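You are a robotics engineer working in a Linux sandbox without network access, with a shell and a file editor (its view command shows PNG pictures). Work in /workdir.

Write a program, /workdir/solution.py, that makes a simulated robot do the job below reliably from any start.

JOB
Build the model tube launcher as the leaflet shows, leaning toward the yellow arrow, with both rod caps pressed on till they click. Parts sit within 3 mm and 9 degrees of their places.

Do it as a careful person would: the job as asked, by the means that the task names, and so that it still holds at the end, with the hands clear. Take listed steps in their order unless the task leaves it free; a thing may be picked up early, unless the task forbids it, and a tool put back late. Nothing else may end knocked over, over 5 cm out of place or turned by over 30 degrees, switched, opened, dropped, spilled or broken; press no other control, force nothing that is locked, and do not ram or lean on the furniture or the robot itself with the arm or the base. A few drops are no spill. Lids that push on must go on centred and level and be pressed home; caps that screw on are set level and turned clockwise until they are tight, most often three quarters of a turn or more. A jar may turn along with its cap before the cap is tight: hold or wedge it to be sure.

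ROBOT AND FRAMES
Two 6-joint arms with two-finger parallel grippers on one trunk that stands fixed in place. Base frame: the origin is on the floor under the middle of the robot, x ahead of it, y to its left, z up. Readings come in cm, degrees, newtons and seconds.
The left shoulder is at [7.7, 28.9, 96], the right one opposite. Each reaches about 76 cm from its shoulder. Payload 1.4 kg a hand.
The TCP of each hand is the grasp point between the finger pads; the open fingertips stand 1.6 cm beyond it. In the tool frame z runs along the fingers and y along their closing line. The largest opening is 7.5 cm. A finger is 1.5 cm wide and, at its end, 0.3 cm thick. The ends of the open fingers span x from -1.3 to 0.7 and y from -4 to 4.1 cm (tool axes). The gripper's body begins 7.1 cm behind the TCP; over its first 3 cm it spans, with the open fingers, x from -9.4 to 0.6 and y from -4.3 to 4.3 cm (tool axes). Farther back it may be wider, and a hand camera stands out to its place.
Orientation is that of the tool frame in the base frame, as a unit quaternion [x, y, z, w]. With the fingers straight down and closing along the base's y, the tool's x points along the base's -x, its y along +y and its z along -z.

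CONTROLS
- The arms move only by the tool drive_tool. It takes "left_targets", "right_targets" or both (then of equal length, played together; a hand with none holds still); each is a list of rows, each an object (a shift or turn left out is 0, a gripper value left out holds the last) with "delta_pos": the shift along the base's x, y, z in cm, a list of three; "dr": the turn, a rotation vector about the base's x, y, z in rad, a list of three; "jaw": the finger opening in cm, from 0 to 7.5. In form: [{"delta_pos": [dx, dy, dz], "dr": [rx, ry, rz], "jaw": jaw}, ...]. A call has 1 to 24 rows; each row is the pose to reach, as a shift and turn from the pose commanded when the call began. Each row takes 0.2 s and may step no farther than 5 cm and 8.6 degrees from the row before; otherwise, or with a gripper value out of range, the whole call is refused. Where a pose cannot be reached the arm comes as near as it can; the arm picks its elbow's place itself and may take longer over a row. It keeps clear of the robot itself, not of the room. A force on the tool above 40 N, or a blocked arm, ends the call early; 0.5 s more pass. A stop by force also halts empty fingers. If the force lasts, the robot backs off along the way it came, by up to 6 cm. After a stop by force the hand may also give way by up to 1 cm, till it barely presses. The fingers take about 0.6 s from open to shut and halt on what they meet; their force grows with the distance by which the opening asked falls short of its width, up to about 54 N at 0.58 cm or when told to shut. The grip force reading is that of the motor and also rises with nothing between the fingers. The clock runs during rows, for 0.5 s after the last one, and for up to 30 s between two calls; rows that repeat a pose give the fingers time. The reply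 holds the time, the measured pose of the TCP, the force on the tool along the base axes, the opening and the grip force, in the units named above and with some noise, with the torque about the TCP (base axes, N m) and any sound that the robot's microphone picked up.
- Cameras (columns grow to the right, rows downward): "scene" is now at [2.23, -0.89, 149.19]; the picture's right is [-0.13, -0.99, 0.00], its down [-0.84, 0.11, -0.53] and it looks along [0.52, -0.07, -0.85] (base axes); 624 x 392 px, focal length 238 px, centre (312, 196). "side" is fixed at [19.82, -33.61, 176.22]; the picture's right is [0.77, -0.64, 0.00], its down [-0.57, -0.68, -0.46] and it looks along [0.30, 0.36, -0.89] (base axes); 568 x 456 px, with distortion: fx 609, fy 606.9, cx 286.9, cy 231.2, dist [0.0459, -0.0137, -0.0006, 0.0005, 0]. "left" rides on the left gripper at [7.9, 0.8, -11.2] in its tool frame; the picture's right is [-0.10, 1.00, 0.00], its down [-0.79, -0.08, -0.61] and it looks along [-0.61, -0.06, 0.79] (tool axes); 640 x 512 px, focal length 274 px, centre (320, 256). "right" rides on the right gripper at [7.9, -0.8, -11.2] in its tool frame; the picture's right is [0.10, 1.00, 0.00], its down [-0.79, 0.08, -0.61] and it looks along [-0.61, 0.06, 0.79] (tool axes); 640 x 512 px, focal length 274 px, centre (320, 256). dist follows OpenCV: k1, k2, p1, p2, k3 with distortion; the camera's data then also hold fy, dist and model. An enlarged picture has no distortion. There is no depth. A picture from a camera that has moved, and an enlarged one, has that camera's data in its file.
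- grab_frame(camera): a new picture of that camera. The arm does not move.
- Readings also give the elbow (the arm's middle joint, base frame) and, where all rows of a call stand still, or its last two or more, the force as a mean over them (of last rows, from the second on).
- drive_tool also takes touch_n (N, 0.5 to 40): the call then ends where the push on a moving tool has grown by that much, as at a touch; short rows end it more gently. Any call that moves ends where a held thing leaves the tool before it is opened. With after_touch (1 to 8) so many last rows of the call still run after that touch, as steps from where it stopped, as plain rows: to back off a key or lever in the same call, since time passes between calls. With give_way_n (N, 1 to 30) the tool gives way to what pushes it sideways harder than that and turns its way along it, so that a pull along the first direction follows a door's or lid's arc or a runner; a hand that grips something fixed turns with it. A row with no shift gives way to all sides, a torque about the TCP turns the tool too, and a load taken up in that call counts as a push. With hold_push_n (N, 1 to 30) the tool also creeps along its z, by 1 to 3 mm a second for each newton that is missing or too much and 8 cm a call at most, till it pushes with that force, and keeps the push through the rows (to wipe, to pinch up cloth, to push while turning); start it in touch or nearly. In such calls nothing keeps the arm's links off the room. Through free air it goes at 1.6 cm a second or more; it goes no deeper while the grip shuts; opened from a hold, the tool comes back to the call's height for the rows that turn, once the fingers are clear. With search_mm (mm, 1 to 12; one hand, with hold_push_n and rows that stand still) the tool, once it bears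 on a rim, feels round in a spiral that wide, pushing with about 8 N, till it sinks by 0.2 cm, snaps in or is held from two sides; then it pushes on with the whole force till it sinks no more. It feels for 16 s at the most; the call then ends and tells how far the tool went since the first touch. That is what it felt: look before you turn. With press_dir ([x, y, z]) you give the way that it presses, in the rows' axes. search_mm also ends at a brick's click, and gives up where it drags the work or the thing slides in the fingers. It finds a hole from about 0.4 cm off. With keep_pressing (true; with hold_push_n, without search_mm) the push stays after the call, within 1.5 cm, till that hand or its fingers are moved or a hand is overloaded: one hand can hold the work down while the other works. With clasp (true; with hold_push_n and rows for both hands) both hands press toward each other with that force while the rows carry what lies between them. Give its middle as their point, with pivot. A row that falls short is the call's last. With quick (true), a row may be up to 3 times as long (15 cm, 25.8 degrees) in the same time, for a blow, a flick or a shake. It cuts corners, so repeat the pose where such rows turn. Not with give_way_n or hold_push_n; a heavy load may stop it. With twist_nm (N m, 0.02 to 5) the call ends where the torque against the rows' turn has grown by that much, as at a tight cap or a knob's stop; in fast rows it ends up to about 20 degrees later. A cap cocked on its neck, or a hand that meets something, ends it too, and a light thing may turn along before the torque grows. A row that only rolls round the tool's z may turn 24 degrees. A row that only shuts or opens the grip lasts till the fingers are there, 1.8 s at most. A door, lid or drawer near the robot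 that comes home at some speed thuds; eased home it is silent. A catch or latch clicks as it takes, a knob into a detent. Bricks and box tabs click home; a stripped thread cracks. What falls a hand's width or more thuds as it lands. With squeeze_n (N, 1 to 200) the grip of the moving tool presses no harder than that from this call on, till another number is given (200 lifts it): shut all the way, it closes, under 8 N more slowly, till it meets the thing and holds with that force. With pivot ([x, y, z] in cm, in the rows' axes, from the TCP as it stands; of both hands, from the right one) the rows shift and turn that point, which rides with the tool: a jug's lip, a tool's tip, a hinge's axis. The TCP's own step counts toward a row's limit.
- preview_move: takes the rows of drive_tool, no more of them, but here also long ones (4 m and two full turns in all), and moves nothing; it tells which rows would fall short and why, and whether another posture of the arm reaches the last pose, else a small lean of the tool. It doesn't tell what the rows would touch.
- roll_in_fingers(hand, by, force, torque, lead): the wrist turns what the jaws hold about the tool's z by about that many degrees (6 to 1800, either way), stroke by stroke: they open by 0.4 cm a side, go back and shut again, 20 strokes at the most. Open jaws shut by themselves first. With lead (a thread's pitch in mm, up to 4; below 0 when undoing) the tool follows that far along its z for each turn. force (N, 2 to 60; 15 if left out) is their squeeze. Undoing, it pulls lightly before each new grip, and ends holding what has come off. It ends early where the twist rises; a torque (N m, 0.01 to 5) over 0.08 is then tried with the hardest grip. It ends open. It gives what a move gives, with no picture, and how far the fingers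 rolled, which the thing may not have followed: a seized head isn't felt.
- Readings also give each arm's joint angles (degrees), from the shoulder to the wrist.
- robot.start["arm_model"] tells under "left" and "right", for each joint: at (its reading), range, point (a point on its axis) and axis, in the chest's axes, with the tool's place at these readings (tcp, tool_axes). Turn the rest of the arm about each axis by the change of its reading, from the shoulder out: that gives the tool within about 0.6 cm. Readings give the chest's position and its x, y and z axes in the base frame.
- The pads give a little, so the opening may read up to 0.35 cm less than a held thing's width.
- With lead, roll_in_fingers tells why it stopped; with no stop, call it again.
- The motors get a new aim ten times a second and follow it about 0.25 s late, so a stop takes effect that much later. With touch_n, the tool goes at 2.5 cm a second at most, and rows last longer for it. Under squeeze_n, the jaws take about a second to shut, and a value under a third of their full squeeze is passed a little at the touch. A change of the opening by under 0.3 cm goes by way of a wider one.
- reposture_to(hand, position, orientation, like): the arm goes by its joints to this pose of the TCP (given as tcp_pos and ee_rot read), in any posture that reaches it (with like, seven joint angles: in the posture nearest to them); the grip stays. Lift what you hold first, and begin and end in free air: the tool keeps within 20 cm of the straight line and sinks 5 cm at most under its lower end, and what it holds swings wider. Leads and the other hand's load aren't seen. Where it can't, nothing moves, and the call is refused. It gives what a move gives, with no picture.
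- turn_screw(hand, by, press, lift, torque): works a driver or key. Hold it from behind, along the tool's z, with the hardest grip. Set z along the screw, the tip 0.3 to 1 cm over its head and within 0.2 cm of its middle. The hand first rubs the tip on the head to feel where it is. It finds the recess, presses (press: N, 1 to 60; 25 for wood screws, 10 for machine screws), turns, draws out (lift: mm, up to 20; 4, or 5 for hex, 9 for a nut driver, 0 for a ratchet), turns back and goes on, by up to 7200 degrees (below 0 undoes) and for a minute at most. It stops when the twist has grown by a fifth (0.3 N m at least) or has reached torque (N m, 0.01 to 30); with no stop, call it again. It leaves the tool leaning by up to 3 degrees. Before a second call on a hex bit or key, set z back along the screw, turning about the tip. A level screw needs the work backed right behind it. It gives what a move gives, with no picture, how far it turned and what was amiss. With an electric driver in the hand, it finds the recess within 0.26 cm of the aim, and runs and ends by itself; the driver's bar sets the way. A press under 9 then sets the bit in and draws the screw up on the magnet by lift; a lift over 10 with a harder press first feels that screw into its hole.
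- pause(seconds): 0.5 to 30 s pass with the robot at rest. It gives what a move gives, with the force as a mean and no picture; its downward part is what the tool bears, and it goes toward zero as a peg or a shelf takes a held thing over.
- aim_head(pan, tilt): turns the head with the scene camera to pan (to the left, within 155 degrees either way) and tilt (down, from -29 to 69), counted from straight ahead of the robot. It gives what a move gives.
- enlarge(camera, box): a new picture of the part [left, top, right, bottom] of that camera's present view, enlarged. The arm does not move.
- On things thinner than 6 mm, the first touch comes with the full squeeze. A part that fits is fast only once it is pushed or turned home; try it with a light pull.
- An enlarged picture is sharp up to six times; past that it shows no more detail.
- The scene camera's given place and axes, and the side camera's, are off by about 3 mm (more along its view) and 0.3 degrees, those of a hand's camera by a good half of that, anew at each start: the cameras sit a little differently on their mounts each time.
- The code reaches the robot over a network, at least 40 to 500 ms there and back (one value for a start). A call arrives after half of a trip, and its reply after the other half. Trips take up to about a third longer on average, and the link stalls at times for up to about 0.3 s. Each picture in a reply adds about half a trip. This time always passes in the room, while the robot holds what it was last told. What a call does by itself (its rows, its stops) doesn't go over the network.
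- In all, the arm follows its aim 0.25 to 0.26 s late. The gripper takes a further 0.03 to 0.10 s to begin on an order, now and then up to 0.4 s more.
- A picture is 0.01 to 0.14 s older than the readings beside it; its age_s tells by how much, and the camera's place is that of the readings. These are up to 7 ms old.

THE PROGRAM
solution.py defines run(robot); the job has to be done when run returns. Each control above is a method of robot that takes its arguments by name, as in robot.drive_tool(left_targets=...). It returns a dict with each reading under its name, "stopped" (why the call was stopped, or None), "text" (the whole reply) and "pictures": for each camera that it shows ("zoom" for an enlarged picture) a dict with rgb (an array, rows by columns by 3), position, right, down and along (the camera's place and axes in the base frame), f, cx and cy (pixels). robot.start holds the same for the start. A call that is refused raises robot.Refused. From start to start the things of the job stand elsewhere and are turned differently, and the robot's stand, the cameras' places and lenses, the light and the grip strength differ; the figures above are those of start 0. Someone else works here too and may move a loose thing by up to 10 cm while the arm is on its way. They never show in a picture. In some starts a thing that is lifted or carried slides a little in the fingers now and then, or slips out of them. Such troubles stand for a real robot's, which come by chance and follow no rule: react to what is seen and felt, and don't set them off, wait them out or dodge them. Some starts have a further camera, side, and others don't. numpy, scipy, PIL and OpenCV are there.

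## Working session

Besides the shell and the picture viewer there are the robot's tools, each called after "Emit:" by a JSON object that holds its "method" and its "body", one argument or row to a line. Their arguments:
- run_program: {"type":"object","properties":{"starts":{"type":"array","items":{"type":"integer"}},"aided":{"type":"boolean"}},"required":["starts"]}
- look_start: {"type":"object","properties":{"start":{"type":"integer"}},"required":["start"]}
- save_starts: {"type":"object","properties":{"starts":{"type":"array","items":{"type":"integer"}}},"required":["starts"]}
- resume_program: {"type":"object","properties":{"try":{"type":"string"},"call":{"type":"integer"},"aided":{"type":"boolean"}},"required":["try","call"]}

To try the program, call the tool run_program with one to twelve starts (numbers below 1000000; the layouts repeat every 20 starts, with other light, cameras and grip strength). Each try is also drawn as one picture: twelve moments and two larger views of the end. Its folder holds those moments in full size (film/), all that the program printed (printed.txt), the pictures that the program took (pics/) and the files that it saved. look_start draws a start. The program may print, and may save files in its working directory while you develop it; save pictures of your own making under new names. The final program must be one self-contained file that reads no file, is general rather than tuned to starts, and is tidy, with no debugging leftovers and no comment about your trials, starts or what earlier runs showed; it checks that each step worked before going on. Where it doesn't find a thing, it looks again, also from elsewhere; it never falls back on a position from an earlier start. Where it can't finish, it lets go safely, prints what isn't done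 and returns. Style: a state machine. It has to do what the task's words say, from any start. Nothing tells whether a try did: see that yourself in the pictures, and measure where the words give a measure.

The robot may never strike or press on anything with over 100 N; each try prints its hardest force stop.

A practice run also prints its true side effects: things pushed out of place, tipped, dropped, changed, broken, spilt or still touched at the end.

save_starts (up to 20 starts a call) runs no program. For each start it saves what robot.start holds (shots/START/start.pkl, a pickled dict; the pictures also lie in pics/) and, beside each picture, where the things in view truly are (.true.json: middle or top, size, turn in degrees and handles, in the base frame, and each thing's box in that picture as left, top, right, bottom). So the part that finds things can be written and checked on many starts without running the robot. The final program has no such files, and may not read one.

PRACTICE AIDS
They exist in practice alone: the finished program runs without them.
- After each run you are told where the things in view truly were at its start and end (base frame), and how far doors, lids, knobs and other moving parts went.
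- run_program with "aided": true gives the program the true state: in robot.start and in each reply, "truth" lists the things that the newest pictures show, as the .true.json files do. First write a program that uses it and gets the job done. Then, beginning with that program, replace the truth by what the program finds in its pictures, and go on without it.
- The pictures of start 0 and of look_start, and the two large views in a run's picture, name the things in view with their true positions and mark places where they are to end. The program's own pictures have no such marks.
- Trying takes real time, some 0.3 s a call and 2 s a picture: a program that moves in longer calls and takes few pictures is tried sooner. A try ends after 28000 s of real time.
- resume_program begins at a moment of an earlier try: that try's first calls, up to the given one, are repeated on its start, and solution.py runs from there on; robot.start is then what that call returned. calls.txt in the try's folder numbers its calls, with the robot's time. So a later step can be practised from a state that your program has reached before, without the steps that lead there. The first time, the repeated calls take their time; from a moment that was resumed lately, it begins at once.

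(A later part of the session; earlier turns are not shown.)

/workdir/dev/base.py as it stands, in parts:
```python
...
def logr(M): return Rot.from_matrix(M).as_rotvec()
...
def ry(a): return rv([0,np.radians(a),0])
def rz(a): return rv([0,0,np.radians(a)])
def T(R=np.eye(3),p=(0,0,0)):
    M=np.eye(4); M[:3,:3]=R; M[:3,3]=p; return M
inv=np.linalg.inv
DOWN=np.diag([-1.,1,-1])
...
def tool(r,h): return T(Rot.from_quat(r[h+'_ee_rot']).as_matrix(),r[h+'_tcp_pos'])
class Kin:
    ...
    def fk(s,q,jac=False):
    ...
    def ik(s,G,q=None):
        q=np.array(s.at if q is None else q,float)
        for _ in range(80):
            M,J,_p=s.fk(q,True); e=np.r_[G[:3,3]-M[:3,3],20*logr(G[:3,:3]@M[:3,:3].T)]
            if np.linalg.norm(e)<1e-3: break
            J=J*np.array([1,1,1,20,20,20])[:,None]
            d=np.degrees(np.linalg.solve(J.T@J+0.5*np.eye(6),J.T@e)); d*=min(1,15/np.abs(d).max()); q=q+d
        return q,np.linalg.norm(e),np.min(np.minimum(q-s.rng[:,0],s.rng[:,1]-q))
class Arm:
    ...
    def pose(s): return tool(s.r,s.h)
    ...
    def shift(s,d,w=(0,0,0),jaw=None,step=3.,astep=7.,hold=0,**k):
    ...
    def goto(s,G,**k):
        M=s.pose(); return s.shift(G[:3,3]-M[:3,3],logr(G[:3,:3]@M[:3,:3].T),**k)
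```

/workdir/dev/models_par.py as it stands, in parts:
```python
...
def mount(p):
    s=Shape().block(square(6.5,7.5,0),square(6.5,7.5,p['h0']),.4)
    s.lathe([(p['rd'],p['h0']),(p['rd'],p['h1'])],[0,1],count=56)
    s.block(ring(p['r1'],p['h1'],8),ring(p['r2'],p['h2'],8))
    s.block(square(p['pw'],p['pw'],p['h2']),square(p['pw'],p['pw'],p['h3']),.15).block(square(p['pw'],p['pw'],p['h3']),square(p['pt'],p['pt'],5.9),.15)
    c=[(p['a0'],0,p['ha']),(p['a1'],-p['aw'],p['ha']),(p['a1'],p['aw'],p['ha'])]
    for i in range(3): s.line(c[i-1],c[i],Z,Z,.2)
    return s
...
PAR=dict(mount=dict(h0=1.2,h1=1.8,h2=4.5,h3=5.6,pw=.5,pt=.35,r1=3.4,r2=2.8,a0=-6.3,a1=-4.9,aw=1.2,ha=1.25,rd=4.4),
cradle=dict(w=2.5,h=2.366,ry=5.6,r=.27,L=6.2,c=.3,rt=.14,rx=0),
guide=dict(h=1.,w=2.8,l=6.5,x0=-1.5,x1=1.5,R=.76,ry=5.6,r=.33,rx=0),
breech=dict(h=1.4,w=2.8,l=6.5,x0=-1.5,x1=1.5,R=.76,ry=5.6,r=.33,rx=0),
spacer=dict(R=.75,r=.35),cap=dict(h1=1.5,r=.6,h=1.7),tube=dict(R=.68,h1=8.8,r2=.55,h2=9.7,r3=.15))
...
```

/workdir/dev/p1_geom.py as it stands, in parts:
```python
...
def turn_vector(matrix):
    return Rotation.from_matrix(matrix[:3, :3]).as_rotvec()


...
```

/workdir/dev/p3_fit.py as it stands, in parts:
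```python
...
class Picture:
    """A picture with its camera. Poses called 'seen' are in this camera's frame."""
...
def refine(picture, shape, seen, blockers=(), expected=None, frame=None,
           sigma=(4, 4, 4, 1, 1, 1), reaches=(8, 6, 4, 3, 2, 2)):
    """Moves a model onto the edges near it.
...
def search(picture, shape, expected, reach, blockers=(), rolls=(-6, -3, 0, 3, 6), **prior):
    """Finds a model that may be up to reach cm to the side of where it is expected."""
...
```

View /workdir/pics/m0.png

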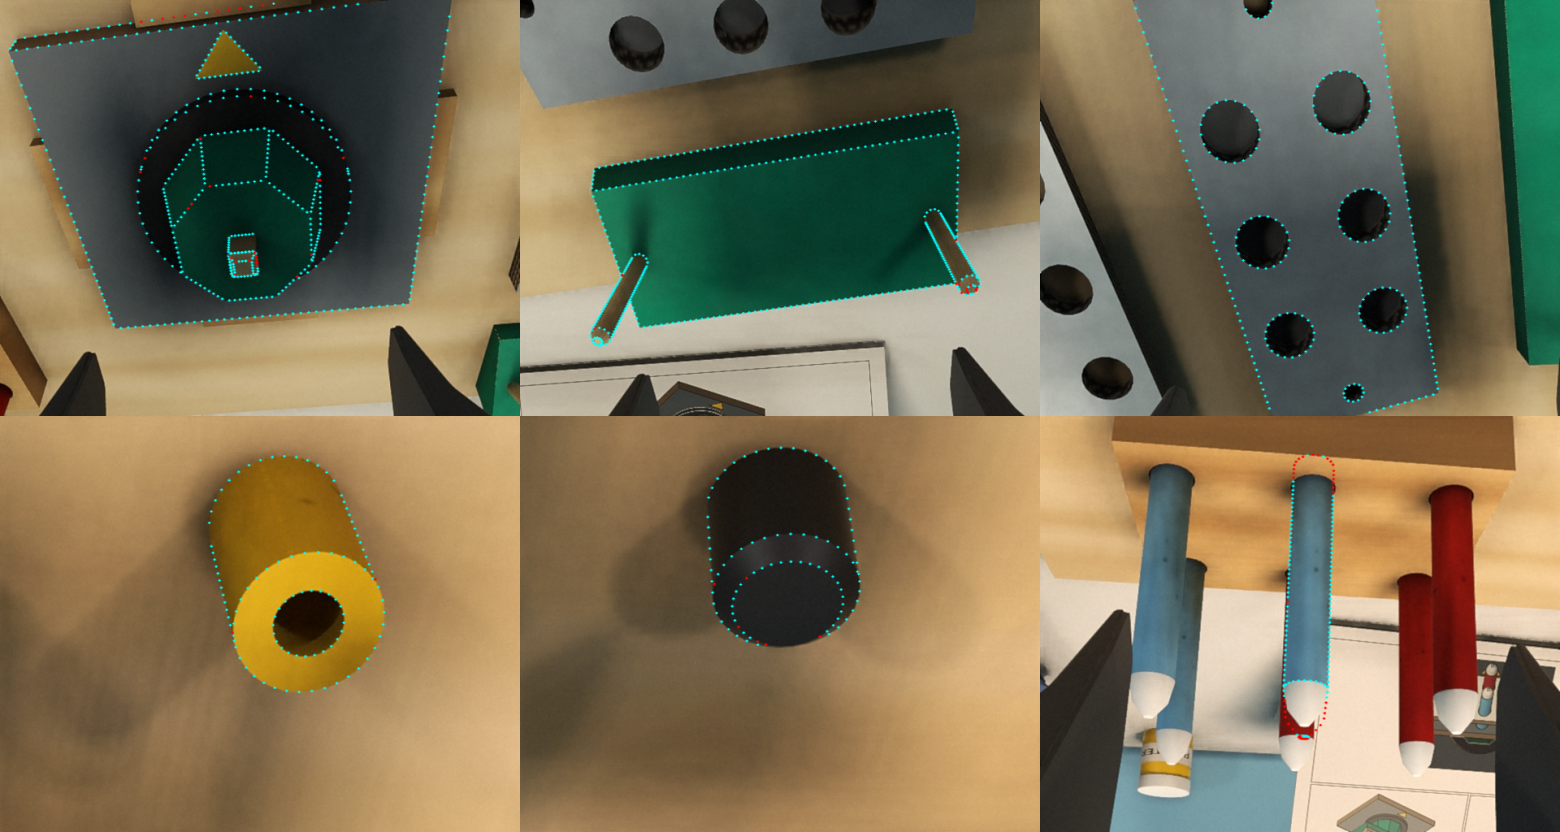

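```bash
cd /workdir/dev; cat > exp1.py <<'E'
def run(robot):
    import pickle
    L=Arm(robot,'left'); Rr=Arm(robot,'right'); out=[]
    def rec(A,tag,cmd,pic=True):
        r=A.r; d={'tag':tag,'hand':A.h,'cmd':np.array(cmd),'r':{k:v for k,v in r.items() if k not in('pictures','text')}}
        if pic: d['pic']=robot.enlarge(camera=A.h,box=[160,100,480,356])['pictures']['zoom']
        out.append(d)
    Rr.goto(T(DOWN,[25,-45,102]))
    for A,yaw in((L,-90),(Rr,0)):
        A.goto(T(ry(-25)@rz(yaw)@DOWN,[44,3,92])); A.goto(T(ry(-25)@rz(yaw)@DOWN,[46,3,86])); c=np.zeros(3); rec(A,'arrive',c)
        for k in range(2): A.r=robot.pause(seconds=1); rec(A,'pause',c,k==1)
        for ax in range(3):
            for i,s in enumerate([.1]*6+[-.1]*10+[.1]*4):
                d=np.zeros(3); d[ax]=s; c=c+d; A.shift(d,hold=1); rec(A,'xyz'[ax],c,i%2==1)
        A.goto(T(ry(-25)@rz(yaw)@DOWN,[42,3,95]))
        A.goto(T(DOWN,[25,45 if A is L else -45,102]))
    pickle.dump(out,open('exp.pkl','wb'))
E
cat base.py exp1.py > ../solution.py
```

```text
(no output)
```

Emit:
{"method": "run_program", "body": {
  "starts": [1]
}}

```text
start 1: the program ran to its end; ended at 199 s after 197 calls; force stops 0; side effects: none; picture: runs/006_start1/film.png
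truly, at the start (base frame, cm): launcher cradle middle [59.6, 22.0, 78.4], turned -90.0 degrees; breech plate middle [51.9, 22.0, 75.5], turned -90.0 degrees; spacer middle [44.0, -10.0, 76.1], turned -90.0 degrees; spacer middle [44.0, -15.5, 76.1], turned -90.0 degrees; guide plate middle [43.1, 22.0, 75.3], turned -90.0 degrees; red launch tube middle [58.0, -12.0, 80.3], turned -90.0 degrees; blue launch tube middle [58.0, -21.6, 80.3], turned -90.0 degrees; red launch tube middle [58.0, -16.8, 80.3], turned -90.0 degrees; blue launch tube middle [52.0, -16.8, 80.3], turned -90.0 degrees; red launch tube middle [52.0, -12.0, 80.3], turned -90.0 degrees; blue launch tube middle [52.0, -21.6, 80.3], turned -90.0 degrees; rod cap middle [44.0, -21.0, 75.6], turned -90.0 degrees; rod cap middle [44.0, -26.5, 75.6], turned -90.0 degrees; launcher mount middle [48.5, 3.0, 77.7], turned -90.0 degrees; teal t-shirt middle [44.8, -40.5, 76.2], its own corners (two of the hem, then the upper outer ends) [[49.9, -38.2, 74.3], [44.4, -41.1, 74.2], [41.6, -34.3, 74.1], [49.2, -52.0, 74.1]], the middle of its top edge [40.3, -44.0, 74.2], 22% lying open; launcher board middle [51.5, 3.0, 75.5], turned -90.0 degrees
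truly, at the end (base frame, cm): launcher cradle middle [59.6, 22.0, 78.4], turned -90.0 degrees; breech plate middle [51.9, 22.0, 75.5], turned -90.0 degrees; spacer middle [44.0, -10.0, 76.1], turned -90.0 degrees; spacer middle [44.0, -15.5, 76.1], turned -90.0 degrees; guide plate middle [43.1, 22.0, 75.3], turned -90.0 degrees; red launch tube middle [58.0, -12.0, 80.3], turned -90.0 degrees; blue launch tube middle [58.0, -21.6, 80.3], turned -90.0 degrees; red launch tube middle [58.0, -16.8, 80.3], turned -90.0 degrees; blue launch tube middle [52.0, -16.8, 80.3], turned -90.0 degrees; red launch tube middle [52.0, -12.0, 80.3], turned -90.0 degrees; blue launch tube middle [52.0, -21.6, 80.3], turned -90.0 degrees; rod cap middle [44.0, -21.0, 75.6], turned -90.0 degrees; rod cap middle [44.0, -26.5, 75.6], turned -90.0 degrees; teal t-shirt middle [44.8, -40.5, 76.2], its own corners (two of the hem, then the upper outer ends) [[49.9, -38.2, 74.3], [44.4, -41.1, 74.2], [41.6, -34.3, 74.1], [49.2, -52.0, 74.1]], the middle of its top edge [40.3, -44.0, 74.2], 22% lying open; orange t-shirt middle [46.7, 46.5, 76.5], its own corners (two of the hem, then the upper outer ends) [[45.2, 42.7, 74.2], [50.2, 46.7, 77.9], [57.4, 48.7, 75.8], [36.2, 41.3, 74.1]], the middle of its top edge [52.0, 58.4, 74.5], 22% lying open
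```

```bash
cd /workdir/dev; cat > ana1.py <<'E'
from models_par import *
import pickle,sys
from base import tool,Rot
np.set_printoptions(precision=2,suppress=True,linewidth=170,sign=' ')
D=pickle.load(open(sys.argv[1],'rb')); sh=mount(PAR['mount']); W=shift(48.5,3,74.8)
f2=lambda v,p=1:'['+' '.join(f'{x:5.{p}f}' for x in v)+']'
for h in('left','right'):
    corr=None
    for i,d in enumerate([d for d in D if d['hand']==h]):
        M=tool(d['r'],h)
        if i==0: M0=M
        if 'pic' not in d: continue
        pic=Picture(d['pic'])
        f=search(pic,sh,inv(pic.camera)@W,2.5) if corr is None else refine(pic,sh,inv(corr@pic.camera)@W)
        C=W@inv(f.seen); corr=C@inv(pic.camera)
        if i==0: ct=inv(pic.camera)@M; Tt0=C@ct; print(h,'err',np.degrees(turn_vector(corr)),Tt0[:3,3]-M[:3,3],inv(ct)[:3,3])
        Tt=C@ct; Tr=pic.camera@ct
        print(d['tag'][:2],f2(d['cmd']*10,0),'read',f2((M[:3,3]-M0[:3,3])*10),'picread',f2((Tr[:3,3]-M0[:3,3])*10),'true',f2((Tt[:3,3]-Tt0[:3,3])*10),f2(np.degrees(turn_vector(Tt@inv(Tt0)))),'F',f2(d['r'][h+'_ft_force']),round(f.share,2))
E
python3 ana1.py ../runs/006_start1/exp.pkl
```

```text
left err [ 2.38 -3.53 -2.1 ] [-0.09 -0.79  0.85] [  7.69   0.83 -11.24]
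ar [    0     0     0] read [  0.0   0.0   0.0] picread [ -0.0   0.0   0.0] true [  0.0   0.0   0.0] [  0.0   0.0  -0.0] F [  0.6  -0.7   1.2] 0.9
pa [    0     0     0] read [  2.8  -1.9   0.3] picread [  0.4   0.2  -0.4] true [  0.7  -0.0  -0.3] [ -0.0  -0.1  -0.1] F [  0.3   0.0   0.9] 0.89
x [    2     0     0] read [  3.3  -1.2   0.0] picread [  1.0   0.9  -0.7] true [  1.1   0.7  -0.6] [  0.2  -0.1  -0.2] F [ -1.1   1.2   1.0] 0.89
x [    4     0     0] read [  4.2   0.7  -1.6] picread [  2.0   2.8  -2.3] true [  2.1   2.5  -2.3] [  0.4   0.0  -0.1] F [ -3.1   2.2   0.0] 0.9
x [    6     0     0] read [  4.8   1.9  -3.8] picread [  2.7   4.3  -4.4] true [  2.8   3.8  -4.4] [  0.7   0.2  -0.1] F [ -2.0   2.5   1.2] 0.9
x [    4     0     0] read [  5.0   1.9  -3.8] picread [  2.8   4.3  -4.4] true [  3.1   3.9  -4.5] [  0.7   0.2  -0.1] F [ -1.4   1.3   0.7] 0.9
x [    2     0     0] read [  4.8   1.7  -3.9] picread [  2.7   4.1  -4.5] true [  3.1   4.0  -4.7] [  0.7   0.2  -0.1] F [  0.4   0.4   0.0] 0.9
x [    0     0     0] read [  4.0   0.9  -4.1] picread [  1.8   3.3  -4.9] true [  3.0   4.1  -5.0] [  0.7   0.2  -0.1] F [  0.5  -0.6   1.9] 0.9
x [   -2     0     0] read [  2.7   1.7  -5.8] picread [  0.5   3.8  -6.4] true [  2.1   5.1  -6.7] [  0.9   0.4  -0.1] F [  0.5  -0.5   0.2] 0.9
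x [   -4     0     0] read [  1.1   2.1  -7.5] picread [ -1.0   4.4  -8.3] true [  1.0   6.2  -8.4] [  1.1   0.6  -0.1] F [  1.2  -1.8   1.1] 0.9
x [   -2     0     0] read [  1.1   2.3  -7.8] picread [ -1.1   4.7  -8.6] true [  0.8   6.3  -8.7] [  1.2   0.6  -0.1] F [  0.6   0.2  -0.1] 0.9
x [   -0     0     0] read [  1.9   3.2  -7.8] picread [ -0.4   5.2  -8.5] true [  0.8   6.3  -8.9] [  1.2   0.6  -0.1] F [  0.4   1.0   1.2] 0.91
y [   -0     2     0] read [  2.4   3.8  -8.0] picread [  0.0   6.2  -8.6] true [  0.8   6.4  -9.0] [  1.2   0.6  -0.1] F [  0.9  -0.5   0.2] 0.91
y [   -0     4     0] read [  2.6   4.6  -9.1] picread [  0.3   6.8  -9.6] true [  0.8   6.6 -10.0] [  1.1   0.6  -0.1] F [  1.8  -1.9   0.7] 0.92
y [   -0     6     0] read [  1.7   6.1 -11.4] picread [ -0.3   8.0 -12.0] true [ -0.1   7.9 -12.5] [  1.3   0.7  -0.1] F [  1.3  -1.3   0.6] 0.93
y [   -0     4     0] read [  1.6   6.1 -11.5] picread [ -0.4   8.0 -12.2] true [ -0.1   8.2 -12.6] [  1.3   0.7  -0.1] F [ -0.8   0.7   0.3] 0.93
y [   -0     2     0] read [  1.2   5.6 -11.6] picread [ -0.9   7.5 -12.2] true [ -0.1   8.2 -12.6] [  1.3   0.7  -0.1] F [ -0.4   0.1  -0.5] 0.92
y [   -0     0     0] read [  1.0   4.7 -11.8] picread [ -1.5   7.1 -12.3] true [  0.1   8.1 -12.5] [  1.3   0.6  -0.1] F [ -2.1   2.4   0.5] 0.92
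y [   -0    -2     0] read [  0.5   4.0 -11.5] picread [ -1.5   5.9 -12.2] true [  0.3   7.9 -12.3] [  1.3   0.6  -0.1] F [ -2.0   2.6  -0.1] 0.92
y [   -0    -4     0] read [  2.5   1.5  -9.2] picread [  0.1   3.6  -9.4] true [  2.2   5.8  -9.9] [  0.9   0.2  -0.0] F [ -1.5   3.7   0.1] 0.91
y [   -0    -2     0] read [  2.8   1.5  -9.0] picread [  0.4   3.6  -9.3] true [  2.3   5.5  -9.7] [  0.9   0.2  -0.0] F [ -1.8   2.1  -0.5] 0.91
y [   -0    -0     0] read [  3.2   2.0  -8.8] picread [  0.8   3.9  -9.2] true [  2.4   5.4  -9.6] [  0.9   0.2  -0.0] F [ -1.1   1.6  -0.1] 0.9
z [   -0    -0     2] read [  3.3   2.1  -8.7] picread [  1.1   4.1  -9.4] true [  2.5   5.4  -9.7] [  0.9   0.2  -0.0] F [ -0.9   1.0   0.3] 0.92
z [   -0    -0     4] read [  3.5   2.2  -8.5] picread [  1.3   4.2  -9.1] true [  2.5   5.3  -9.5] [  0.9   0.1  -0.0] F [ -1.3   1.0   0.7] 0.9
z [   -0    -0     6] read [  3.6   2.5  -8.2] picread [  1.6   4.4  -8.9] true [  2.6   5.2  -9.4] [  0.9   0.1  -0.0] F [ -0.8   1.9  -1.5] 0.9
z [   -0    -0     4] read [  3.7   2.3  -8.1] picread [  1.6   4.2  -8.8] true [  2.8   5.1  -9.2] [  0.9   0.1  -0.0] F [ -1.2   1.1   0.0] 0.9
z [   -0    -0     2] read [  3.8   2.3  -8.1] picread [  1.8   4.2  -8.8] true [  2.8   5.1  -9.1] [  0.9   0.1  -0.0] F [  0.1  -0.4  -0.2] 0.91
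z [   -0    -0     0] read [  3.7   1.6  -8.3] picread [  1.5   3.8  -8.9] true [  2.9   5.1  -9.1] [  0.9   0.1  -0.0] F [  0.0   0.1   0.4] 0.92
z [   -0    -0    -2] read [  3.6   1.7  -8.5] picread [  1.4   3.8  -9.1] true [  2.8   5.1  -9.2] [  0.9   0.1  -0.0] F [ -0.4   0.8   0.2] 0.92
z [   -0    -0    -4] read [  4.0   2.1  -8.6] picread [  1.8   4.3  -9.4] true [  2.8   5.2  -9.4] [  0.9   0.1  -0.0] F [  0.0   0.6   0.1] 0.89
z [   -0    -0    -2] read [  3.9   2.0  -8.7] picread [  1.6   4.3  -9.5] true [  2.7   5.2  -9.6] [  0.9   0.1  -0.0] F [ -0.5   0.2   0.8] 0.9
z [   -0    -0    -0] read [  3.8   1.9  -8.7] picread [  1.5   4.2  -9.5] true [  2.8   5.2  -9.7] [  0.9   0.1  -0.0] F [ -1.1   1.2   0.4] 0.91
right err [-1.73  0.64  0.34] [-0.25 -0.39 -0.16] [  7.83  -0.6  -11.14]
ar [    0     0     0] read [  0.0   0.0   0.0] picread [  0.0   0.0   0.0] true [  0.0   0.0   0.0] [ -0.0   0.0   0.0] F [  0.1   0.2   0.1] 0.92
pa [    0     0     0] read [  2.4   1.2   0.0] picread [  0.3  -0.0  -0.6] true [  0.5  -0.1  -0.6] [  0.1  -0.1  -0.1] F [ -0.2   0.2   0.8] 0.91
x [    2     0     0] read [  3.3   0.1  -0.6] picread [  1.1  -1.2  -1.0] true [  1.3  -0.9  -1.0] [  0.1  -0.1  -0.2] F [ -1.9  -1.0   0.1] 0.9
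x [    4     0     0] read [  3.8  -1.2  -3.3] picread [  1.9  -2.6  -3.8] true [  1.9  -2.3  -3.6] [ -0.1   0.1  -0.4] F [ -3.3  -2.4   0.2] 0.92
x [    6     0     0] read [  5.6  -2.2  -6.4] picread [  3.3  -3.6  -7.1] true [  3.4  -3.4  -6.9] [ -0.3   0.3  -0.6] F [ -4.4  -3.7  -0.5] 0.93
x [    4     0     0] read [  5.9  -2.0  -6.4] picread [  3.4  -3.4  -7.0] true [  3.8  -3.4  -6.9] [ -0.3   0.3  -0.6] F [ -3.1  -1.8  -0.2] 0.88
x [    2     0     0] read [  5.5  -1.9  -6.6] picread [  3.2  -3.2  -7.0] true [  3.9  -3.5  -7.1] [ -0.3   0.3  -0.6] F [ -0.5  -0.3   0.4] 0.89
x [    0     0     0] read [  5.0  -1.4  -6.8] picread [  2.7  -2.5  -7.2] true [  3.9  -3.7  -7.5] [ -0.4   0.3  -0.7] F [  0.7   0.5   0.6] 0.9
x [   -2     0     0] read [  2.4  -2.8 -10.4] picread [  0.4  -4.3 -10.9] true [  1.6  -5.7 -11.4] [ -0.8   0.7  -0.7] F [  1.6   1.9   0.5] 0.91
x [   -4     0     0] read [  0.3  -4.1 -14.3] picread [ -2.0  -5.2 -14.9] true [ -0.2  -7.2 -15.5] [ -1.1   1.1  -0.8] F [  1.3   1.9   1.2] 0.89
x [   -2     0     0] read [  0.4  -4.4 -14.5] picread [ -1.9  -5.5 -15.0] true [ -0.4  -7.4 -15.7] [ -1.1   1.1  -0.8] F [  1.8   1.2   1.0] 0.88
x [   -0     0     0] read [  0.9  -4.9 -14.7] picread [ -1.5  -6.2 -15.2] true [ -0.4  -7.3 -15.7] [ -1.1   1.1  -0.8] F [ -1.6  -1.2   0.0] 0.89
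y [   -0     2     0] read [  0.7  -4.4 -14.6] picread [ -1.6  -5.7 -15.1] true [ -0.2  -7.2 -15.5] [ -1.1   1.0  -0.8] F [ -3.3  -3.3  -0.4] 0.9
y [   -0     4     0] read [  1.7  -2.3 -12.5] picread [ -0.5  -3.7 -13.1] true [  1.3  -5.7 -13.5] [ -0.8   0.7  -0.8] F [ -3.5  -3.8  -0.5] 0.93
y [   -0     6     0] read [  5.7   1.8  -6.7] picread [  3.6   0.6  -7.2] true [  5.7  -1.5  -7.4] [  0.1  -0.2  -0.9] F [ -3.4  -3.4   0.1] 0.93
y [   -0     4     0] read [  6.0   1.7  -6.5] picread [  3.8   0.5  -7.1] true [  5.7  -1.4  -7.4] [  0.1  -0.2  -0.9] F [  0.1   0.3   0.2] 0.91
y [   -0     2     0] read [  6.5   1.2  -6.6] picread [  4.1   0.0  -7.3] true [  5.6  -1.4  -7.6] [  0.1  -0.2  -0.9] F [  1.4   0.5   1.7] 0.91
y [   -0     0     0] read [  7.1   0.5  -7.0] picread [  4.7  -1.0  -7.4] true [  5.5  -1.6  -8.0] [  0.0  -0.2  -0.9] F [  1.4   0.9   0.4] 0.89
y [   -0    -2     0] read [  4.4  -3.0 -11.4] picread [  2.5  -4.3 -11.7] true [  2.5  -4.3 -12.2] [ -0.5   0.4  -0.9] F [  2.1   2.2   1.6] 0.91
y [   -0    -4     0] read [  1.8  -5.8 -15.5] picread [ -0.5  -7.1 -16.2] true [ -0.3  -7.1 -16.8] [ -1.1   1.1  -1.0] F [  1.7   2.7   1.0] 0.9
y [   -0    -2     0] read [  1.6  -5.7 -15.7] picread [ -0.7  -7.0 -16.3] true [ -0.3  -7.3 -16.9] [ -1.1   1.1  -1.0] F [  0.1   1.1  -0.2] 0.88
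y [   -0    -0     0] read [  0.9  -5.2 -15.8] picread [ -1.0  -6.3 -16.4] true [ -0.2  -7.3 -16.8] [ -1.1   1.1  -1.0] F [ -1.0  -1.1  -0.5] 0.9
z [   -0    -0     2] read [  0.9  -4.9 -15.5] picread [ -1.0  -6.0 -16.2] true [ -0.0  -7.2 -16.6] [ -1.1   1.0  -1.0] F [ -1.1  -1.3   0.2] 0.86
z [   -0    -0     4] read [  1.5  -4.9 -15.2] picread [ -0.6  -6.1 -15.8] true [  0.1  -7.1 -16.4] [ -1.1   1.0  -1.0] F [ -1.5  -1.7   0.1] 0.91
z [   -0    -0     6] read [  1.7  -4.7 -14.8] picread [ -0.7  -5.9 -15.2] true [  0.4  -6.9 -16.1] [ -1.0   0.9  -1.0] F [ -2.5  -1.5  -1.7] 0.88
z [   -0    -0     4] read [  1.7  -4.6 -14.5] picread [ -0.5  -5.8 -15.0] true [  0.6  -6.7 -15.7] [ -1.0   0.9  -1.0] F [ -1.2  -2.0  -1.0] 0.89
z [   -0    -0     2] read [  1.9  -4.5 -14.3] picread [ -0.3  -5.5 -14.8] true [  0.9  -6.6 -15.4] [ -1.0   0.8  -1.0] F [ -0.5  -0.7  -0.1] 0.89
z [   -0    -0     0] read [  2.1  -4.3 -14.2] picread [  0.1  -5.6 -14.7] true [  1.0  -6.5 -15.3] [ -0.9   0.8  -1.0] F [ -1.7  -0.3  -0.1] 0.89
z [   -0    -0    -2] read [  2.6  -4.5 -14.4] picread [  0.5  -5.8 -14.8] true [  1.1  -6.4 -15.3] [ -0.9   0.8  -1.0] F [  0.4   0.8   0.4] 0.89
z [   -0    -0    -4] read [  2.3  -4.1 -14.7] picread [  0.2  -5.5 -15.0] true [  1.1  -6.4 -15.4] [ -0.9   0.8  -1.0] F [ -0.6  -0.2  -0.6] 0.89
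z [   -0    -0    -2] read [  2.4  -4.2 -14.7] picread [  0.3  -5.5 -15.0] true [  1.2  -6.5 -15.4] [ -0.9   0.8  -1.0] F [ -0.8  -0.5  -0.3] 0.89
z [   -0    -0    -0] read [  2.2  -4.1 -14.3] picread [  0.1  -5.2 -14.9] true [  1.3  -6.4 -15.4] [ -0.9   0.8  -1.0] F [ -0.8  -0.9  -0.6] 0.89
```

```bash
cd /workdir/dev; cat > exp2.py <<'E'
def run(robot):
    import pickle
    rng=np.random.default_rng(0)
    out=[]; K={h:Kin(robot.start['arm_model'][h]) for h in('left','right')}
    Q={h:K[h].at.copy() for h in K}; last={}
    def go(h,qs,**k):
        M=K[h].fk(Q[h]); rows=[]
        for q in qs:
            N=K[h].fk(q); rows.append({'delta_pos':(N[:3,3]-M[:3,3]).tolist(),'dr':logr(N[:3,:3]@M[:3,:3].T).tolist()})
        last['r']=robot.drive_tool(**{h+'_targets':rows},**k); Q[h]=np.array(qs[-1])
        if last['r']['stopped']: print('stopped',last['r']['stopped'])
    def goto(h,G):
        q=K[h].ik(G,Q[h])[0]; q0=Q[h]; n=int(np.abs(q-q0).max()/4.5)+2
        go(h,[q0+(q-q0)*(i+1)/n for i in range(n)])
    def rec(h,tag,pic=True):
        d={'tag':tag,'hand':h,'cmd':Q[h].copy(),'r':{k:v for k,v in last['r'].items() if k not in('pictures','text')}}
        if pic: d['pic']=robot.enlarge(camera=h,box=[160,90,480,346])['pictures']['zoom']
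        out.append(d)
    goto('right',T(DOWN,[25,-45,102]))
    for h,yaw in(('left',-90),('right',0)):
        goto(h,T(ry(-25)@rz(yaw)@DOWN,[42,3,96])); goto(h,T(ry(-25)@rz(yaw)@DOWN,[45,3,89])); rec(h,'arrive')
        q0=Q[h].copy(); sg=np.array([1,1,-1,1,-1,1.])
        for i,s in enumerate([1]*8+[-1]*16+[1]*16+[-1]*8):
            go(h,[Q[h]+.25*s*sg]*3); rec(h,'tri',i%2==1)
        for per in(1,2):
          for k in range(4):
            q=q0+rng.normal(size=6)*.7
            n=22//per; amp=np.linspace(2.0,.3,n)
            go(h,[q+sg*amp[i]*(-1)**i for i in range(n) for _ in range(per)]+[q,q]); rec(h,f'd{per}')
        goto(h,T(ry(-25)@rz(yaw)@DOWN,[42,3,96])); goto(h,T(DOWN,[25,45 if h=='left' else -45,102]))
    pickle.dump((out,robot.start['arm_model']),open('exp.pkl','wb'))
E
cat base.py exp2.py > ../solution.py
cat > ana2.py <<'E'
from models_par import *
import pickle,sys
from base import tool,Rot,Kin
D,am=pickle.load(open(sys.argv[1],'rb')); sh=mount(PAR['mount']); W=shift(48.5,3,74.8)
f2=lambda v,p=2:'['+' '.join(f'{x:5.{p}f}' for x in v)+']'
for h in sys.argv[2:]:
    corr=None; K=Kin(am[h]); DD=[d for d in D if d['hand']==h]
    cts=[inv(Picture(d['pic']).camera)@tool(d['r'],h) for d in DD[1:] if 'pic' in d]
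    ct=pose(Rot.from_matrix([c[:3,:3] for c in cts]).mean().as_matrix(),np.median([c[:3,3] for c in cts],0)); print(h,inv(ct)[:3,3],DD[0]['cmd'])
    for i,d in enumerate(DD):
        if 'pic' not in d: continue
        pic=Picture(d['pic'])
        f=search(pic,sh,inv(pic.camera if corr is None else corr@pic.camera)@W,2.5)
        C=W@inv(f.seen); corr=C@inv(pic.camera)
        qr=K.ik(pic.camera@ct,d['cmd'])[0]; qt=K.ik(C@ct,d['cmd'])[0]
        J=K.fk(qr,True)[1]; tau=J.T@np.r_[np.array(d['r'][h+'_ft_force'])/100,d['r'][h+'_moment']]
        print(d['tag'][:2],f"{d['cmd'][0]-DD[0]['cmd'][0]:5.2f}",'c-r',f2(d['cmd']-qr),'t-r',f2(qt-qr),'tau',f2(tau))
E
```

```text
(no output)
```

Emit:
{"method": "run_program", "body": {
  "starts": [2]
}}

```text
start 2: the program crashed; ended at 186 s after 170 calls; force stops 0; side effects: none; picture: runs/007_start2/film.png
truly, at the start (base frame, cm): launcher cradle middle [59.6, 22.0, 78.4], turned -90.0 degrees; breech plate middle [51.9, 22.0, 75.5], turned -90.0 degrees; spacer middle [44.0, -10.0, 76.1], turned -90.0 degrees; spacer middle [44.0, -15.5, 76.1], turned -90.0 degrees; guide plate middle [43.1, 22.0, 75.3], turned -90.0 degrees; red launch tube middle [58.0, -12.0, 80.3], turned -90.0 degrees; blue launch tube middle [58.0, -21.6, 80.3], turned -90.0 degrees; red launch tube middle [58.0, -16.8, 80.3], turned -90.0 degrees; blue launch tube middle [52.0, -16.8, 80.3], turned -90.0 degrees; red launch tube middle [52.0, -12.0, 80.3], turned -90.0 degrees; blue launch tube middle [52.0, -21.6, 80.3], turned -90.0 degrees; rod cap middle [44.0, -21.0, 75.6], turned -90.0 degrees; rod cap middle [44.0, -26.5, 75.6], turned -90.0 degrees; launcher mount middle [48.5, 3.0, 77.7], turned -90.0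 degrees; teal t-shirt middle [44.8, -40.5, 76.2], its own corners (two of the hem, then the upper outer ends) [[49.9, -38.2, 74.3], [44.4, -41.1, 74.2], [41.6, -34.3, 74.1], [49.2, -52.0, 74.1]], the middle of its top edge [40.3, -44.0, 74.2], 22% lying open; launcher board middle [51.5, 3.0, 75.5], turned -90.0 degrees
truly, at the end (base frame, cm): launcher cradle middle [59.6, 22.0, 78.4], turned -90.0 degrees; breech plate middle [51.9, 22.0, 75.5], turned -90.0 degrees; spacer middle [44.0, -10.0, 76.1], turned -90.0 degrees; spacer middle [44.0, -15.5, 76.1], turned -90.0 degrees; guide plate middle [43.1, 22.0, 75.3], turned -90.0 degrees; red launch tube middle [58.0, -12.0, 80.3], turned -90.0 degrees; blue launch tube middle [58.0, -21.6, 80.3], turned -90.0 degrees; red launch tube middle [58.0, -16.8, 80.3], turned -90.0 degrees; blue launch tube middle [52.0, -16.8, 80.3], turned -90.0 degrees; red launch tube middle [52.0, -12.0, 80.3], turned -90.0 degrees; blue launch tube middle [52.0, -21.6, 80.3], turned -90.0 degrees; rod cap middle [44.0, -21.0, 75.6], turned -90.0 degrees; rod cap middle [44.0, -26.5, 75.6], turned -90.0 degrees; launcher mount middle [48.5, 3.0, 77.7], turned -90.0 degrees; launcher board middle [51.5, 3.0, 75.5], turned -90.0 degrees; orange t-shirt middle [46.7, 46.5, 76.5], its own corners (two of the hem, then the upper outer ends) [[45.2, 42.7, 74.2], [50.2, 46.7, 77.9], [57.4, 48.7, 75.8], [36.2, 41.3, 74.1]], the middle of its top edge [52.0, 58.4, 74.5], 22% lying open
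Traceback (most recent call last):
  File "solution.py", line 86, in run
    go(h,[q+sg*amp[i]*(-1)**i for i in range(n) for _ in range(per)]+[q,q]); rec(h,f'd{per}')
    ~~^^^^^^^^^^^^^^^^^^^^^^^^^^^^^^^^^^^^^^^^^^^^^^^^^^^^^^^^^^^^^^^^^^^^^
  File "solution.py", line 67, in go
    last['r']=robot.drive_tool(**{h+'_targets':rows},**k); Q[h]=np.array(qs[-1])
              ~~~~~~~~~~~~~~~~^^^^^^^^^^^^^^^^^^^^^^^^^^^
Refused: row 2 steps farther than a row can; nothing moved
```

```bash
cd /workdir/dev; python3 ana2.py ../runs/007_start2/exp.pkl left right
```

```text
Traceback (most recent call last):
  File "/workdir/dev/ana2.py", line 4, in <module>
    D,am=pickle.load(open(sys.argv[1],'rb')); sh=mount(PAR['mount']); W=shift(48.5,3,74.8)
                     ~~~~^^^^^^^^^^^^^^^^^^
FileNotFoundError: [Errno 2] No such file or directory: '../runs/007_start2/exp.pkl'
```

```bash
cd /workdir/dev; cat > ana2b.py <<'E'
from models_par import *
import pickle,sys,json,glob
from base import tool,Rot,Kin,T,ry,rz,DOWN
st=pickle.load(open('../shots/2/start.pkl','rb')); sh=mount(PAR['mount']); W=shift(48.5,3,74.8)
fs=sorted(glob.glob('../runs/007_start2/pics/*zoom.png'))
def load(f):
    d=json.load(open(f[:-4]+'.json')); d['rgb']=cv2.imread(f)[...,::-1]; return Picture(d)
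f2=lambda v,p=2:'['+' '.join(f'{x:5.{p}f}' for x in v)+']'
rng=np.random.default_rng(0); sg=np.array([1,1,-1,1,-1,1.])
for h,yaw in(('left',-90),('right',0)):
    K=Kin(st['arm_model'][h]); q0=K.ik(T(ry(-25)@rz(yaw)@DOWN,[45,3,89]),[30,40,80,40,90,0])[0]; print(q0)
    ct=inv(Picture(st['pictures'][h]).camera)@K.T0
    cm=[('ar',q0)]; q=q0
    for i,s in enumerate([1]*8+[-1]*16+[1]*16+[-1]*8):
        q=q+.25*s*sg
        if i%2: cm.append(('t',q))
    if h=='left': cm+=[(f'd{1+k//4}',q0+rng.normal(size=6)*.7) for k in range(8)]
    corr=np.eye(4)
    for tag,q in cm:
        pic=load(fs.pop(0)); f=search(pic,sh,inv(corr@pic.camera)@W,2.5)
        C=W@inv(f.seen); corr=C@inv(pic.camera)
        qr=K.ik(pic.camera@ct,q)[0]; qt=K.ik(C@ct,q)[0]
        print(f"{tag:2} {q[0]-q0[0]:5.2f}",'c-r',f2((q-qr)*sg),'t-r',f2((qt-qr)*sg))
E
python3 ana2b.py
```

```text
[ 44.47336338  37.22410609  80.13406908  44.24310061 107.22033813
 -48.34057335]
ar  0.00 c-r [-0.22  1.77  0.21 -0.95 -0.31 -0.83] t-r [ 1.00  0.23 -0.38 -0.75 -1.54  2.05]
t   0.50 c-r [ 0.13  1.64  0.68 -0.48  0.16 -0.36] t-r [ 0.83  0.24 -0.42 -0.83 -1.56  1.99]
t   1.00 c-r [ 0.45  1.55  1.14  0.03  0.62  0.14] t-r [ 0.66  0.19 -0.48 -0.86 -1.57  1.97]
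t   1.50 c-r [ 0.51  1.77  1.63  0.53  0.66  0.58] t-r [ 0.67  0.27 -0.38 -0.81 -1.64  1.94]
t   2.00 c-r [ 0.55  1.89  2.03  1.02  0.96  0.84] t-r [ 0.62  0.22 -0.46 -0.86 -1.61  1.89]
t   1.50 c-r [ 0.13  1.43  1.38  0.48  0.51  0.37] t-r [ 0.70  0.29 -0.43 -0.88 -1.53  1.93]
t   1.00 c-r [-0.08  0.90  0.86  0.04  0.02 -0.05] t-r [ 0.99  0.28 -0.41 -0.81 -1.53  2.00]
t   0.50 c-r [-0.21  0.42  0.39 -0.45 -0.46 -0.54] t-r [ 0.98  0.32 -0.37 -0.79 -1.52  2.02]
t   0.00 c-r [-0.28  0.01  0.01 -0.75 -0.90 -0.81] t-r [ 1.00  0.40 -0.36 -0.85 -1.47  2.03]
t  -0.50 c-r [-0.24 -0.61 -0.17 -0.84 -1.19 -0.80] t-r [ 1.01  0.26 -0.54 -0.88 -1.46  2.05]
t  -1.00 c-r [-0.29 -1.02 -0.23 -0.93 -0.94 -0.60] t-r [ 0.98  0.30 -0.51 -0.88 -1.42  1.98]
t  -1.50 c-r [-0.24 -1.48 -0.12 -0.94 -1.21 -0.51] t-r [ 1.00  0.35 -0.38 -0.72 -1.41  2.01]
t  -2.00 c-r [-0.19 -1.91 -0.30 -1.07 -1.32 -0.62] t-r [ 0.97  0.37 -0.37 -0.72 -1.41  2.03]
t  -1.50 c-r [ 0.07 -1.42  0.20 -0.59 -0.77 -0.19] t-r [ 0.73  0.33 -0.39 -0.74 -1.39  1.93]
t  -1.00 c-r [ 0.37 -0.89  0.65 -0.15 -0.30  0.28] t-r [ 0.63  0.31 -0.48 -0.86 -1.44  1.92]
t  -0.50 c-r [ 0.54 -0.35  1.18  0.38  0.14  0.76] t-r [ 0.66  0.35 -0.40 -0.81 -1.51  1.90]
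t   0.00 c-r [ 0.48  0.10  1.60  0.89  0.61  0.80] t-r [ 0.62  0.26 -0.52 -0.89 -1.53  1.83]
t   0.50 c-r [ 0.45  0.55  1.95  1.32  1.07  0.80] t-r [ 0.64  0.20 -0.64 -0.99 -1.61  1.86]
t   1.00 c-r [ 0.41  1.12  1.82  1.79  1.25  0.81] t-r [ 0.64  0.32 -0.45 -0.93 -1.63  1.89]
t   1.50 c-r [ 0.40  1.49  1.11  1.36  1.02  0.70] t-r [ 0.66  0.21 -0.51 -0.95 -1.63  1.92]
t   2.00 c-r [ 0.50  1.58  1.27  1.23  0.89  0.80] t-r [ 0.64  0.23 -0.50 -0.94 -1.64  1.89]
t   1.50 c-r [ 0.11  1.11  0.76  0.73  0.45  0.35] t-r [ 0.77  0.28 -0.48 -0.94 -1.57  1.95]
t   1.00 c-r [-0.15  0.62  0.30  0.27 -0.01 -0.09] t-r [ 1.00  0.31 -0.41 -0.87 -1.53  2.01]
t   0.50 c-r [-0.34  0.15 -0.12 -0.16 -0.45 -0.59] t-r [ 0.98  0.35 -0.32 -0.77 -1.48  2.00]
t   0.00 c-r [-0.28 -0.37 -0.34 -0.70 -0.94 -0.86] t-r [ 0.98  0.31 -0.45 -0.84 -1.47  2.00]
d1  0.09 c-r [-0.01 -0.44  0.52 -0.34 -0.50 -0.41] t-r [ 0.77  0.28 -0.50 -0.88 -1.42  1.93]
d1  0.91 c-r [ 0.10  0.35  0.81 -0.34 -0.40 -0.12] t-r [ 0.81  0.34 -0.44 -0.87 -1.50  1.95]
d1 -1.63 c-r [ 0.05 -0.49  0.84  0.09 -0.41 -0.17] t-r [ 0.78  0.29 -0.39 -0.76 -1.43  1.98]
d1  0.29 c-r [-0.02  0.43  0.81  1.26 -0.27  0.07] t-r [ 0.77  0.32 -0.41 -0.89 -1.48  1.96]
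d2  0.63 c-r [-0.01 -0.21  0.95  0.48  0.05 -0.03] t-r [ 0.79  0.33 -0.44 -0.88 -1.53  1.93]
d2 -0.71 c-r [ 0.08 -0.31  0.99  0.58 -0.02  0.20] t-r [ 0.78  0.28 -0.53 -0.93 -1.49  1.94]
d2 -0.46 c-r [ 0.04 -0.25  1.13  0.31  0.11 -0.06] t-r [ 0.82  0.25 -0.52 -0.92 -1.45  1.90]
d2  0.94 c-r [ 0.04  0.09  0.80  0.55 -0.12  0.01] t-r [ 0.85  0.29 -0.48 -0.90 -1.50  1.97]
[ 42.54267708  46.67551294  59.78192134  54.58017212 106.60304386
  39.75671656]
ar  0.00 c-r [-0.34  1.52 -0.71 -1.71 -0.48 -0.80] t-r [-0.80  3.86  5.34  5.88 -0.58 -3.31]
t   0.50 c-r [-0.05  1.74 -0.14 -0.78 -0.02 -0.29] t-r [-1.01  3.83  5.34  5.85 -0.62 -3.36]
t   1.00 c-r [ 0.29  1.72  0.46 -0.25  0.40  0.18] t-r [-1.15  3.94  5.49  5.93 -0.71 -3.38]
t   1.50 c-r [ 0.42  1.74  0.96  0.28  0.83  0.62] t-r [-1.18  3.96  5.52  5.94 -0.76 -3.44]
t   2.00 c-r [ 0.51  1.74  1.53  0.84  0.91  0.72] t-r [-1.19  4.04  5.61  5.95 -0.88 -3.41]
t   1.50 c-r [ 0.11  1.11  0.57  0.30  0.53  0.25] t-r [-1.06  3.99  5.57  5.99 -0.77 -3.37]
t   1.00 c-r [-0.14  0.61  0.03 -0.24  0.08 -0.19] t-r [-0.80  3.98  5.50  5.92 -0.74 -3.30]
t   0.50 c-r [-0.35  0.18 -0.42 -0.73 -0.30 -0.57] t-r [-0.80  4.08  5.58  5.95 -0.61 -3.30]
t   0.00 c-r [-0.39 -0.32 -0.45 -1.06 -0.78 -0.45] t-r [-0.76  4.07  5.51  5.89 -0.58 -3.26]
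t  -0.50 c-r [-0.38 -0.91 -0.66 -1.17 -1.07 -0.62] t-r [-0.77  4.01  5.35  5.84 -0.54 -3.27]
t  -1.00 c-r [-0.35 -1.29 -0.94 -1.50 -1.27 -0.72] t-r [-0.74  4.13  5.58  5.93 -0.55 -3.28]
t  -1.50 c-r [-0.27 -1.79 -0.85 -1.19 -1.34 -0.57] t-r [-0.73  4.06  5.33  5.76 -0.50 -3.26]
t  -2.00 c-r [-0.34 -2.25 -0.56 -1.08 -1.22 -0.37] t-r [-0.69  4.08  5.33  5.79 -0.49 -3.18]
t  -1.50 c-r [-0.11 -1.74 -0.03 -0.57 -0.67 -0.03] t-r [-0.98  4.03  5.29  5.75 -0.50 -3.35]
t  -1.00 c-r [ 0.28 -1.25  0.44 -0.07 -0.23  0.49] t-r [-1.08  4.03  5.33  5.79 -0.57 -3.34]
t  -0.50 c-r [ 0.39 -0.65  0.77  0.49  0.23  0.61] t-r [-1.13  4.07  5.44  5.81 -0.61 -3.38]
t   0.00 c-r [ 0.34 -0.18  1.19  0.99  0.65  0.68] t-r [-1.12  4.03  5.41  5.79 -0.70 -3.41]
t   0.50 c-r [ 0.20  0.31  0.81  0.98  1.11  0.47] t-r [-1.15  4.00  5.42  5.82 -0.73 -3.44]
t   1.00 c-r [ 0.23  0.77  0.44  0.85  1.40  0.63] t-r [-1.18  3.93  5.39  5.81 -0.79 -3.47]
t   1.50 c-r [ 0.33  1.23  0.90  1.23  1.29  0.68] t-r [-1.20  3.90  5.37  5.81 -0.84 -3.46]
t   2.00 c-r [ 0.33  1.58  0.93  1.07  1.28  0.73] t-r [-1.18  3.95  5.48  5.89 -0.88 -3.43]
t   1.50 c-r [ 0.03  0.99  0.25  0.49  0.80  0.28] t-r [-0.99  3.92  5.39  5.85 -0.82 -3.39]
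t   1.00 c-r [-0.32  0.52 -0.15  0.02  0.42 -0.20] t-r [-0.83  3.97  5.49  5.90 -0.71 -3.35]
t   0.50 c-r [-0.50 -0.02 -0.76 -0.52  0.00 -0.50] t-r [-0.77  3.96  5.41  5.88 -0.64 -3.29]
t   0.00 c-r [-0.35 -0.46 -0.89 -1.01 -0.46 -0.53] t-r [-0.77  3.99  5.39  5.85 -0.58 -3.31]
```

```bash
cd /workdir/dev; cat > exp3.py <<'E'
def run(robot):
    import pickle
    out=[]; K={h:Kin(robot.start['arm_model'][h]) for h in('left','right')}
    Q={h:K[h].at.copy() for h in K}; last={}
    def go(h,qs,**k):
        M=K[h].fk(Q[h]); rows=[]
        for q in qs:
            N=K[h].fk(q); rows.append({'delta_pos':(N[:3,3]-M[:3,3]).tolist(),'dr':logr(N[:3,:3]@M[:3,:3].T).tolist()})
        last['r']=robot.drive_tool(**{h+'_targets':rows},**k); Q[h]=np.array(qs[-1])
        if last['r']['stopped']: print('stopped',last['r']['stopped'])
    def goto(h,G):
        q=K[h].ik(G,Q[h])[0]; q0=Q[h]; n=int(np.abs(q-q0).max()/4.5)+2
        go(h,[q0+(q-q0)*(i+1)/n for i in range(n)])
    def rec(h,tag):
        out.append({'tag':tag,'hand':h,'cmd':Q[h].copy(),'r':{k:v for k,v in last['r'].items() if k not in('pictures','text')}})
    try:
        goto('left',T(DOWN,[25,45,102]))
        h='right'
        goto(h,T(ry(-25)@DOWN,[42,3,98])); goto(h,T(ry(-25)@DOWN,[45,3,91])); rec(h,'arrive')
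        sg=np.array([1,1,-1,-1,-1,1.])
        for k in range(2): go(h,[Q[h]+2*sg]*2); rec(h,'big')
        for k in range(3): last['r']=robot.pause(seconds=1); rec(h,'pause')
        for k in range(25): go(h,[Q[h]+.1*sg]*2); rec(h,'small')
        db=np.array([.38,1.9,.9,1.2,1.2,.7])
        go(h,[Q[h]-db*sg]*2); rec(h,'centre')
        for s in(-1,1):
          for a in(1.0,1.2,1.4,1.6,1.8,2.0):
            for k in range(2):
                q=Q[h]; r0=K[h].ik(tool(last['r'],h),q)[0]
                go(h,[q+s*a*db*sg,q]); rec(h,f'p{s*a}'); Q0=Q[h]
                r1=K[h].ik(tool(last['r'],h),q)[0]; go(h,[q+r1-r0])
    finally:
        pickle.dump((out,robot.start['arm_model']),open('exp.pkl','wb'))
E
cat base.py exp3.py > ../solution.py
cat > ana3.py <<'E'
import pickle,sys
from base import *
D,am=pickle.load(open(sys.argv[1],'rb'))
f2=lambda v,p=2:'['+' '.join(f'{x:5.{p}f}' for x in v)+']'
sg=np.array([1,1,-1,-1,-1,1.]); prev=None
for d in D:
    h=d['hand']; K=Kin(am[h]); qj=np.array(d['r'][h+'_joint angles'])[[0,1,3,4,5,6]]
    qp=K.ik(tool(d['r'],h),qj)[0]
    M,J,_=K.fk(qj,True); Jp=np.radians(J[:3]); A=np.vstack([Jp/.01,np.eye(6)/.03,np.eye(6)/.06]); b=np.r_[(np.array(d['r'][h+'_tcp_pos'])-M[:3,3])/.01,np.zeros(6),(qp-qj)/.06]
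    q=qj+np.linalg.lstsq(A,b,rcond=None)[0]
    if prev is None: print('model-read',np.array(d['r'][h+'_tcp_pos'])-M[:3,3],f2(qp-qj)); prev=q
    print(f"{d['tag']:6}",'dq',f2((q-prev)*sg),'c-r',f2((d['cmd']-q)*sg,1)); prev=q
E
```

```text
(no output)
```

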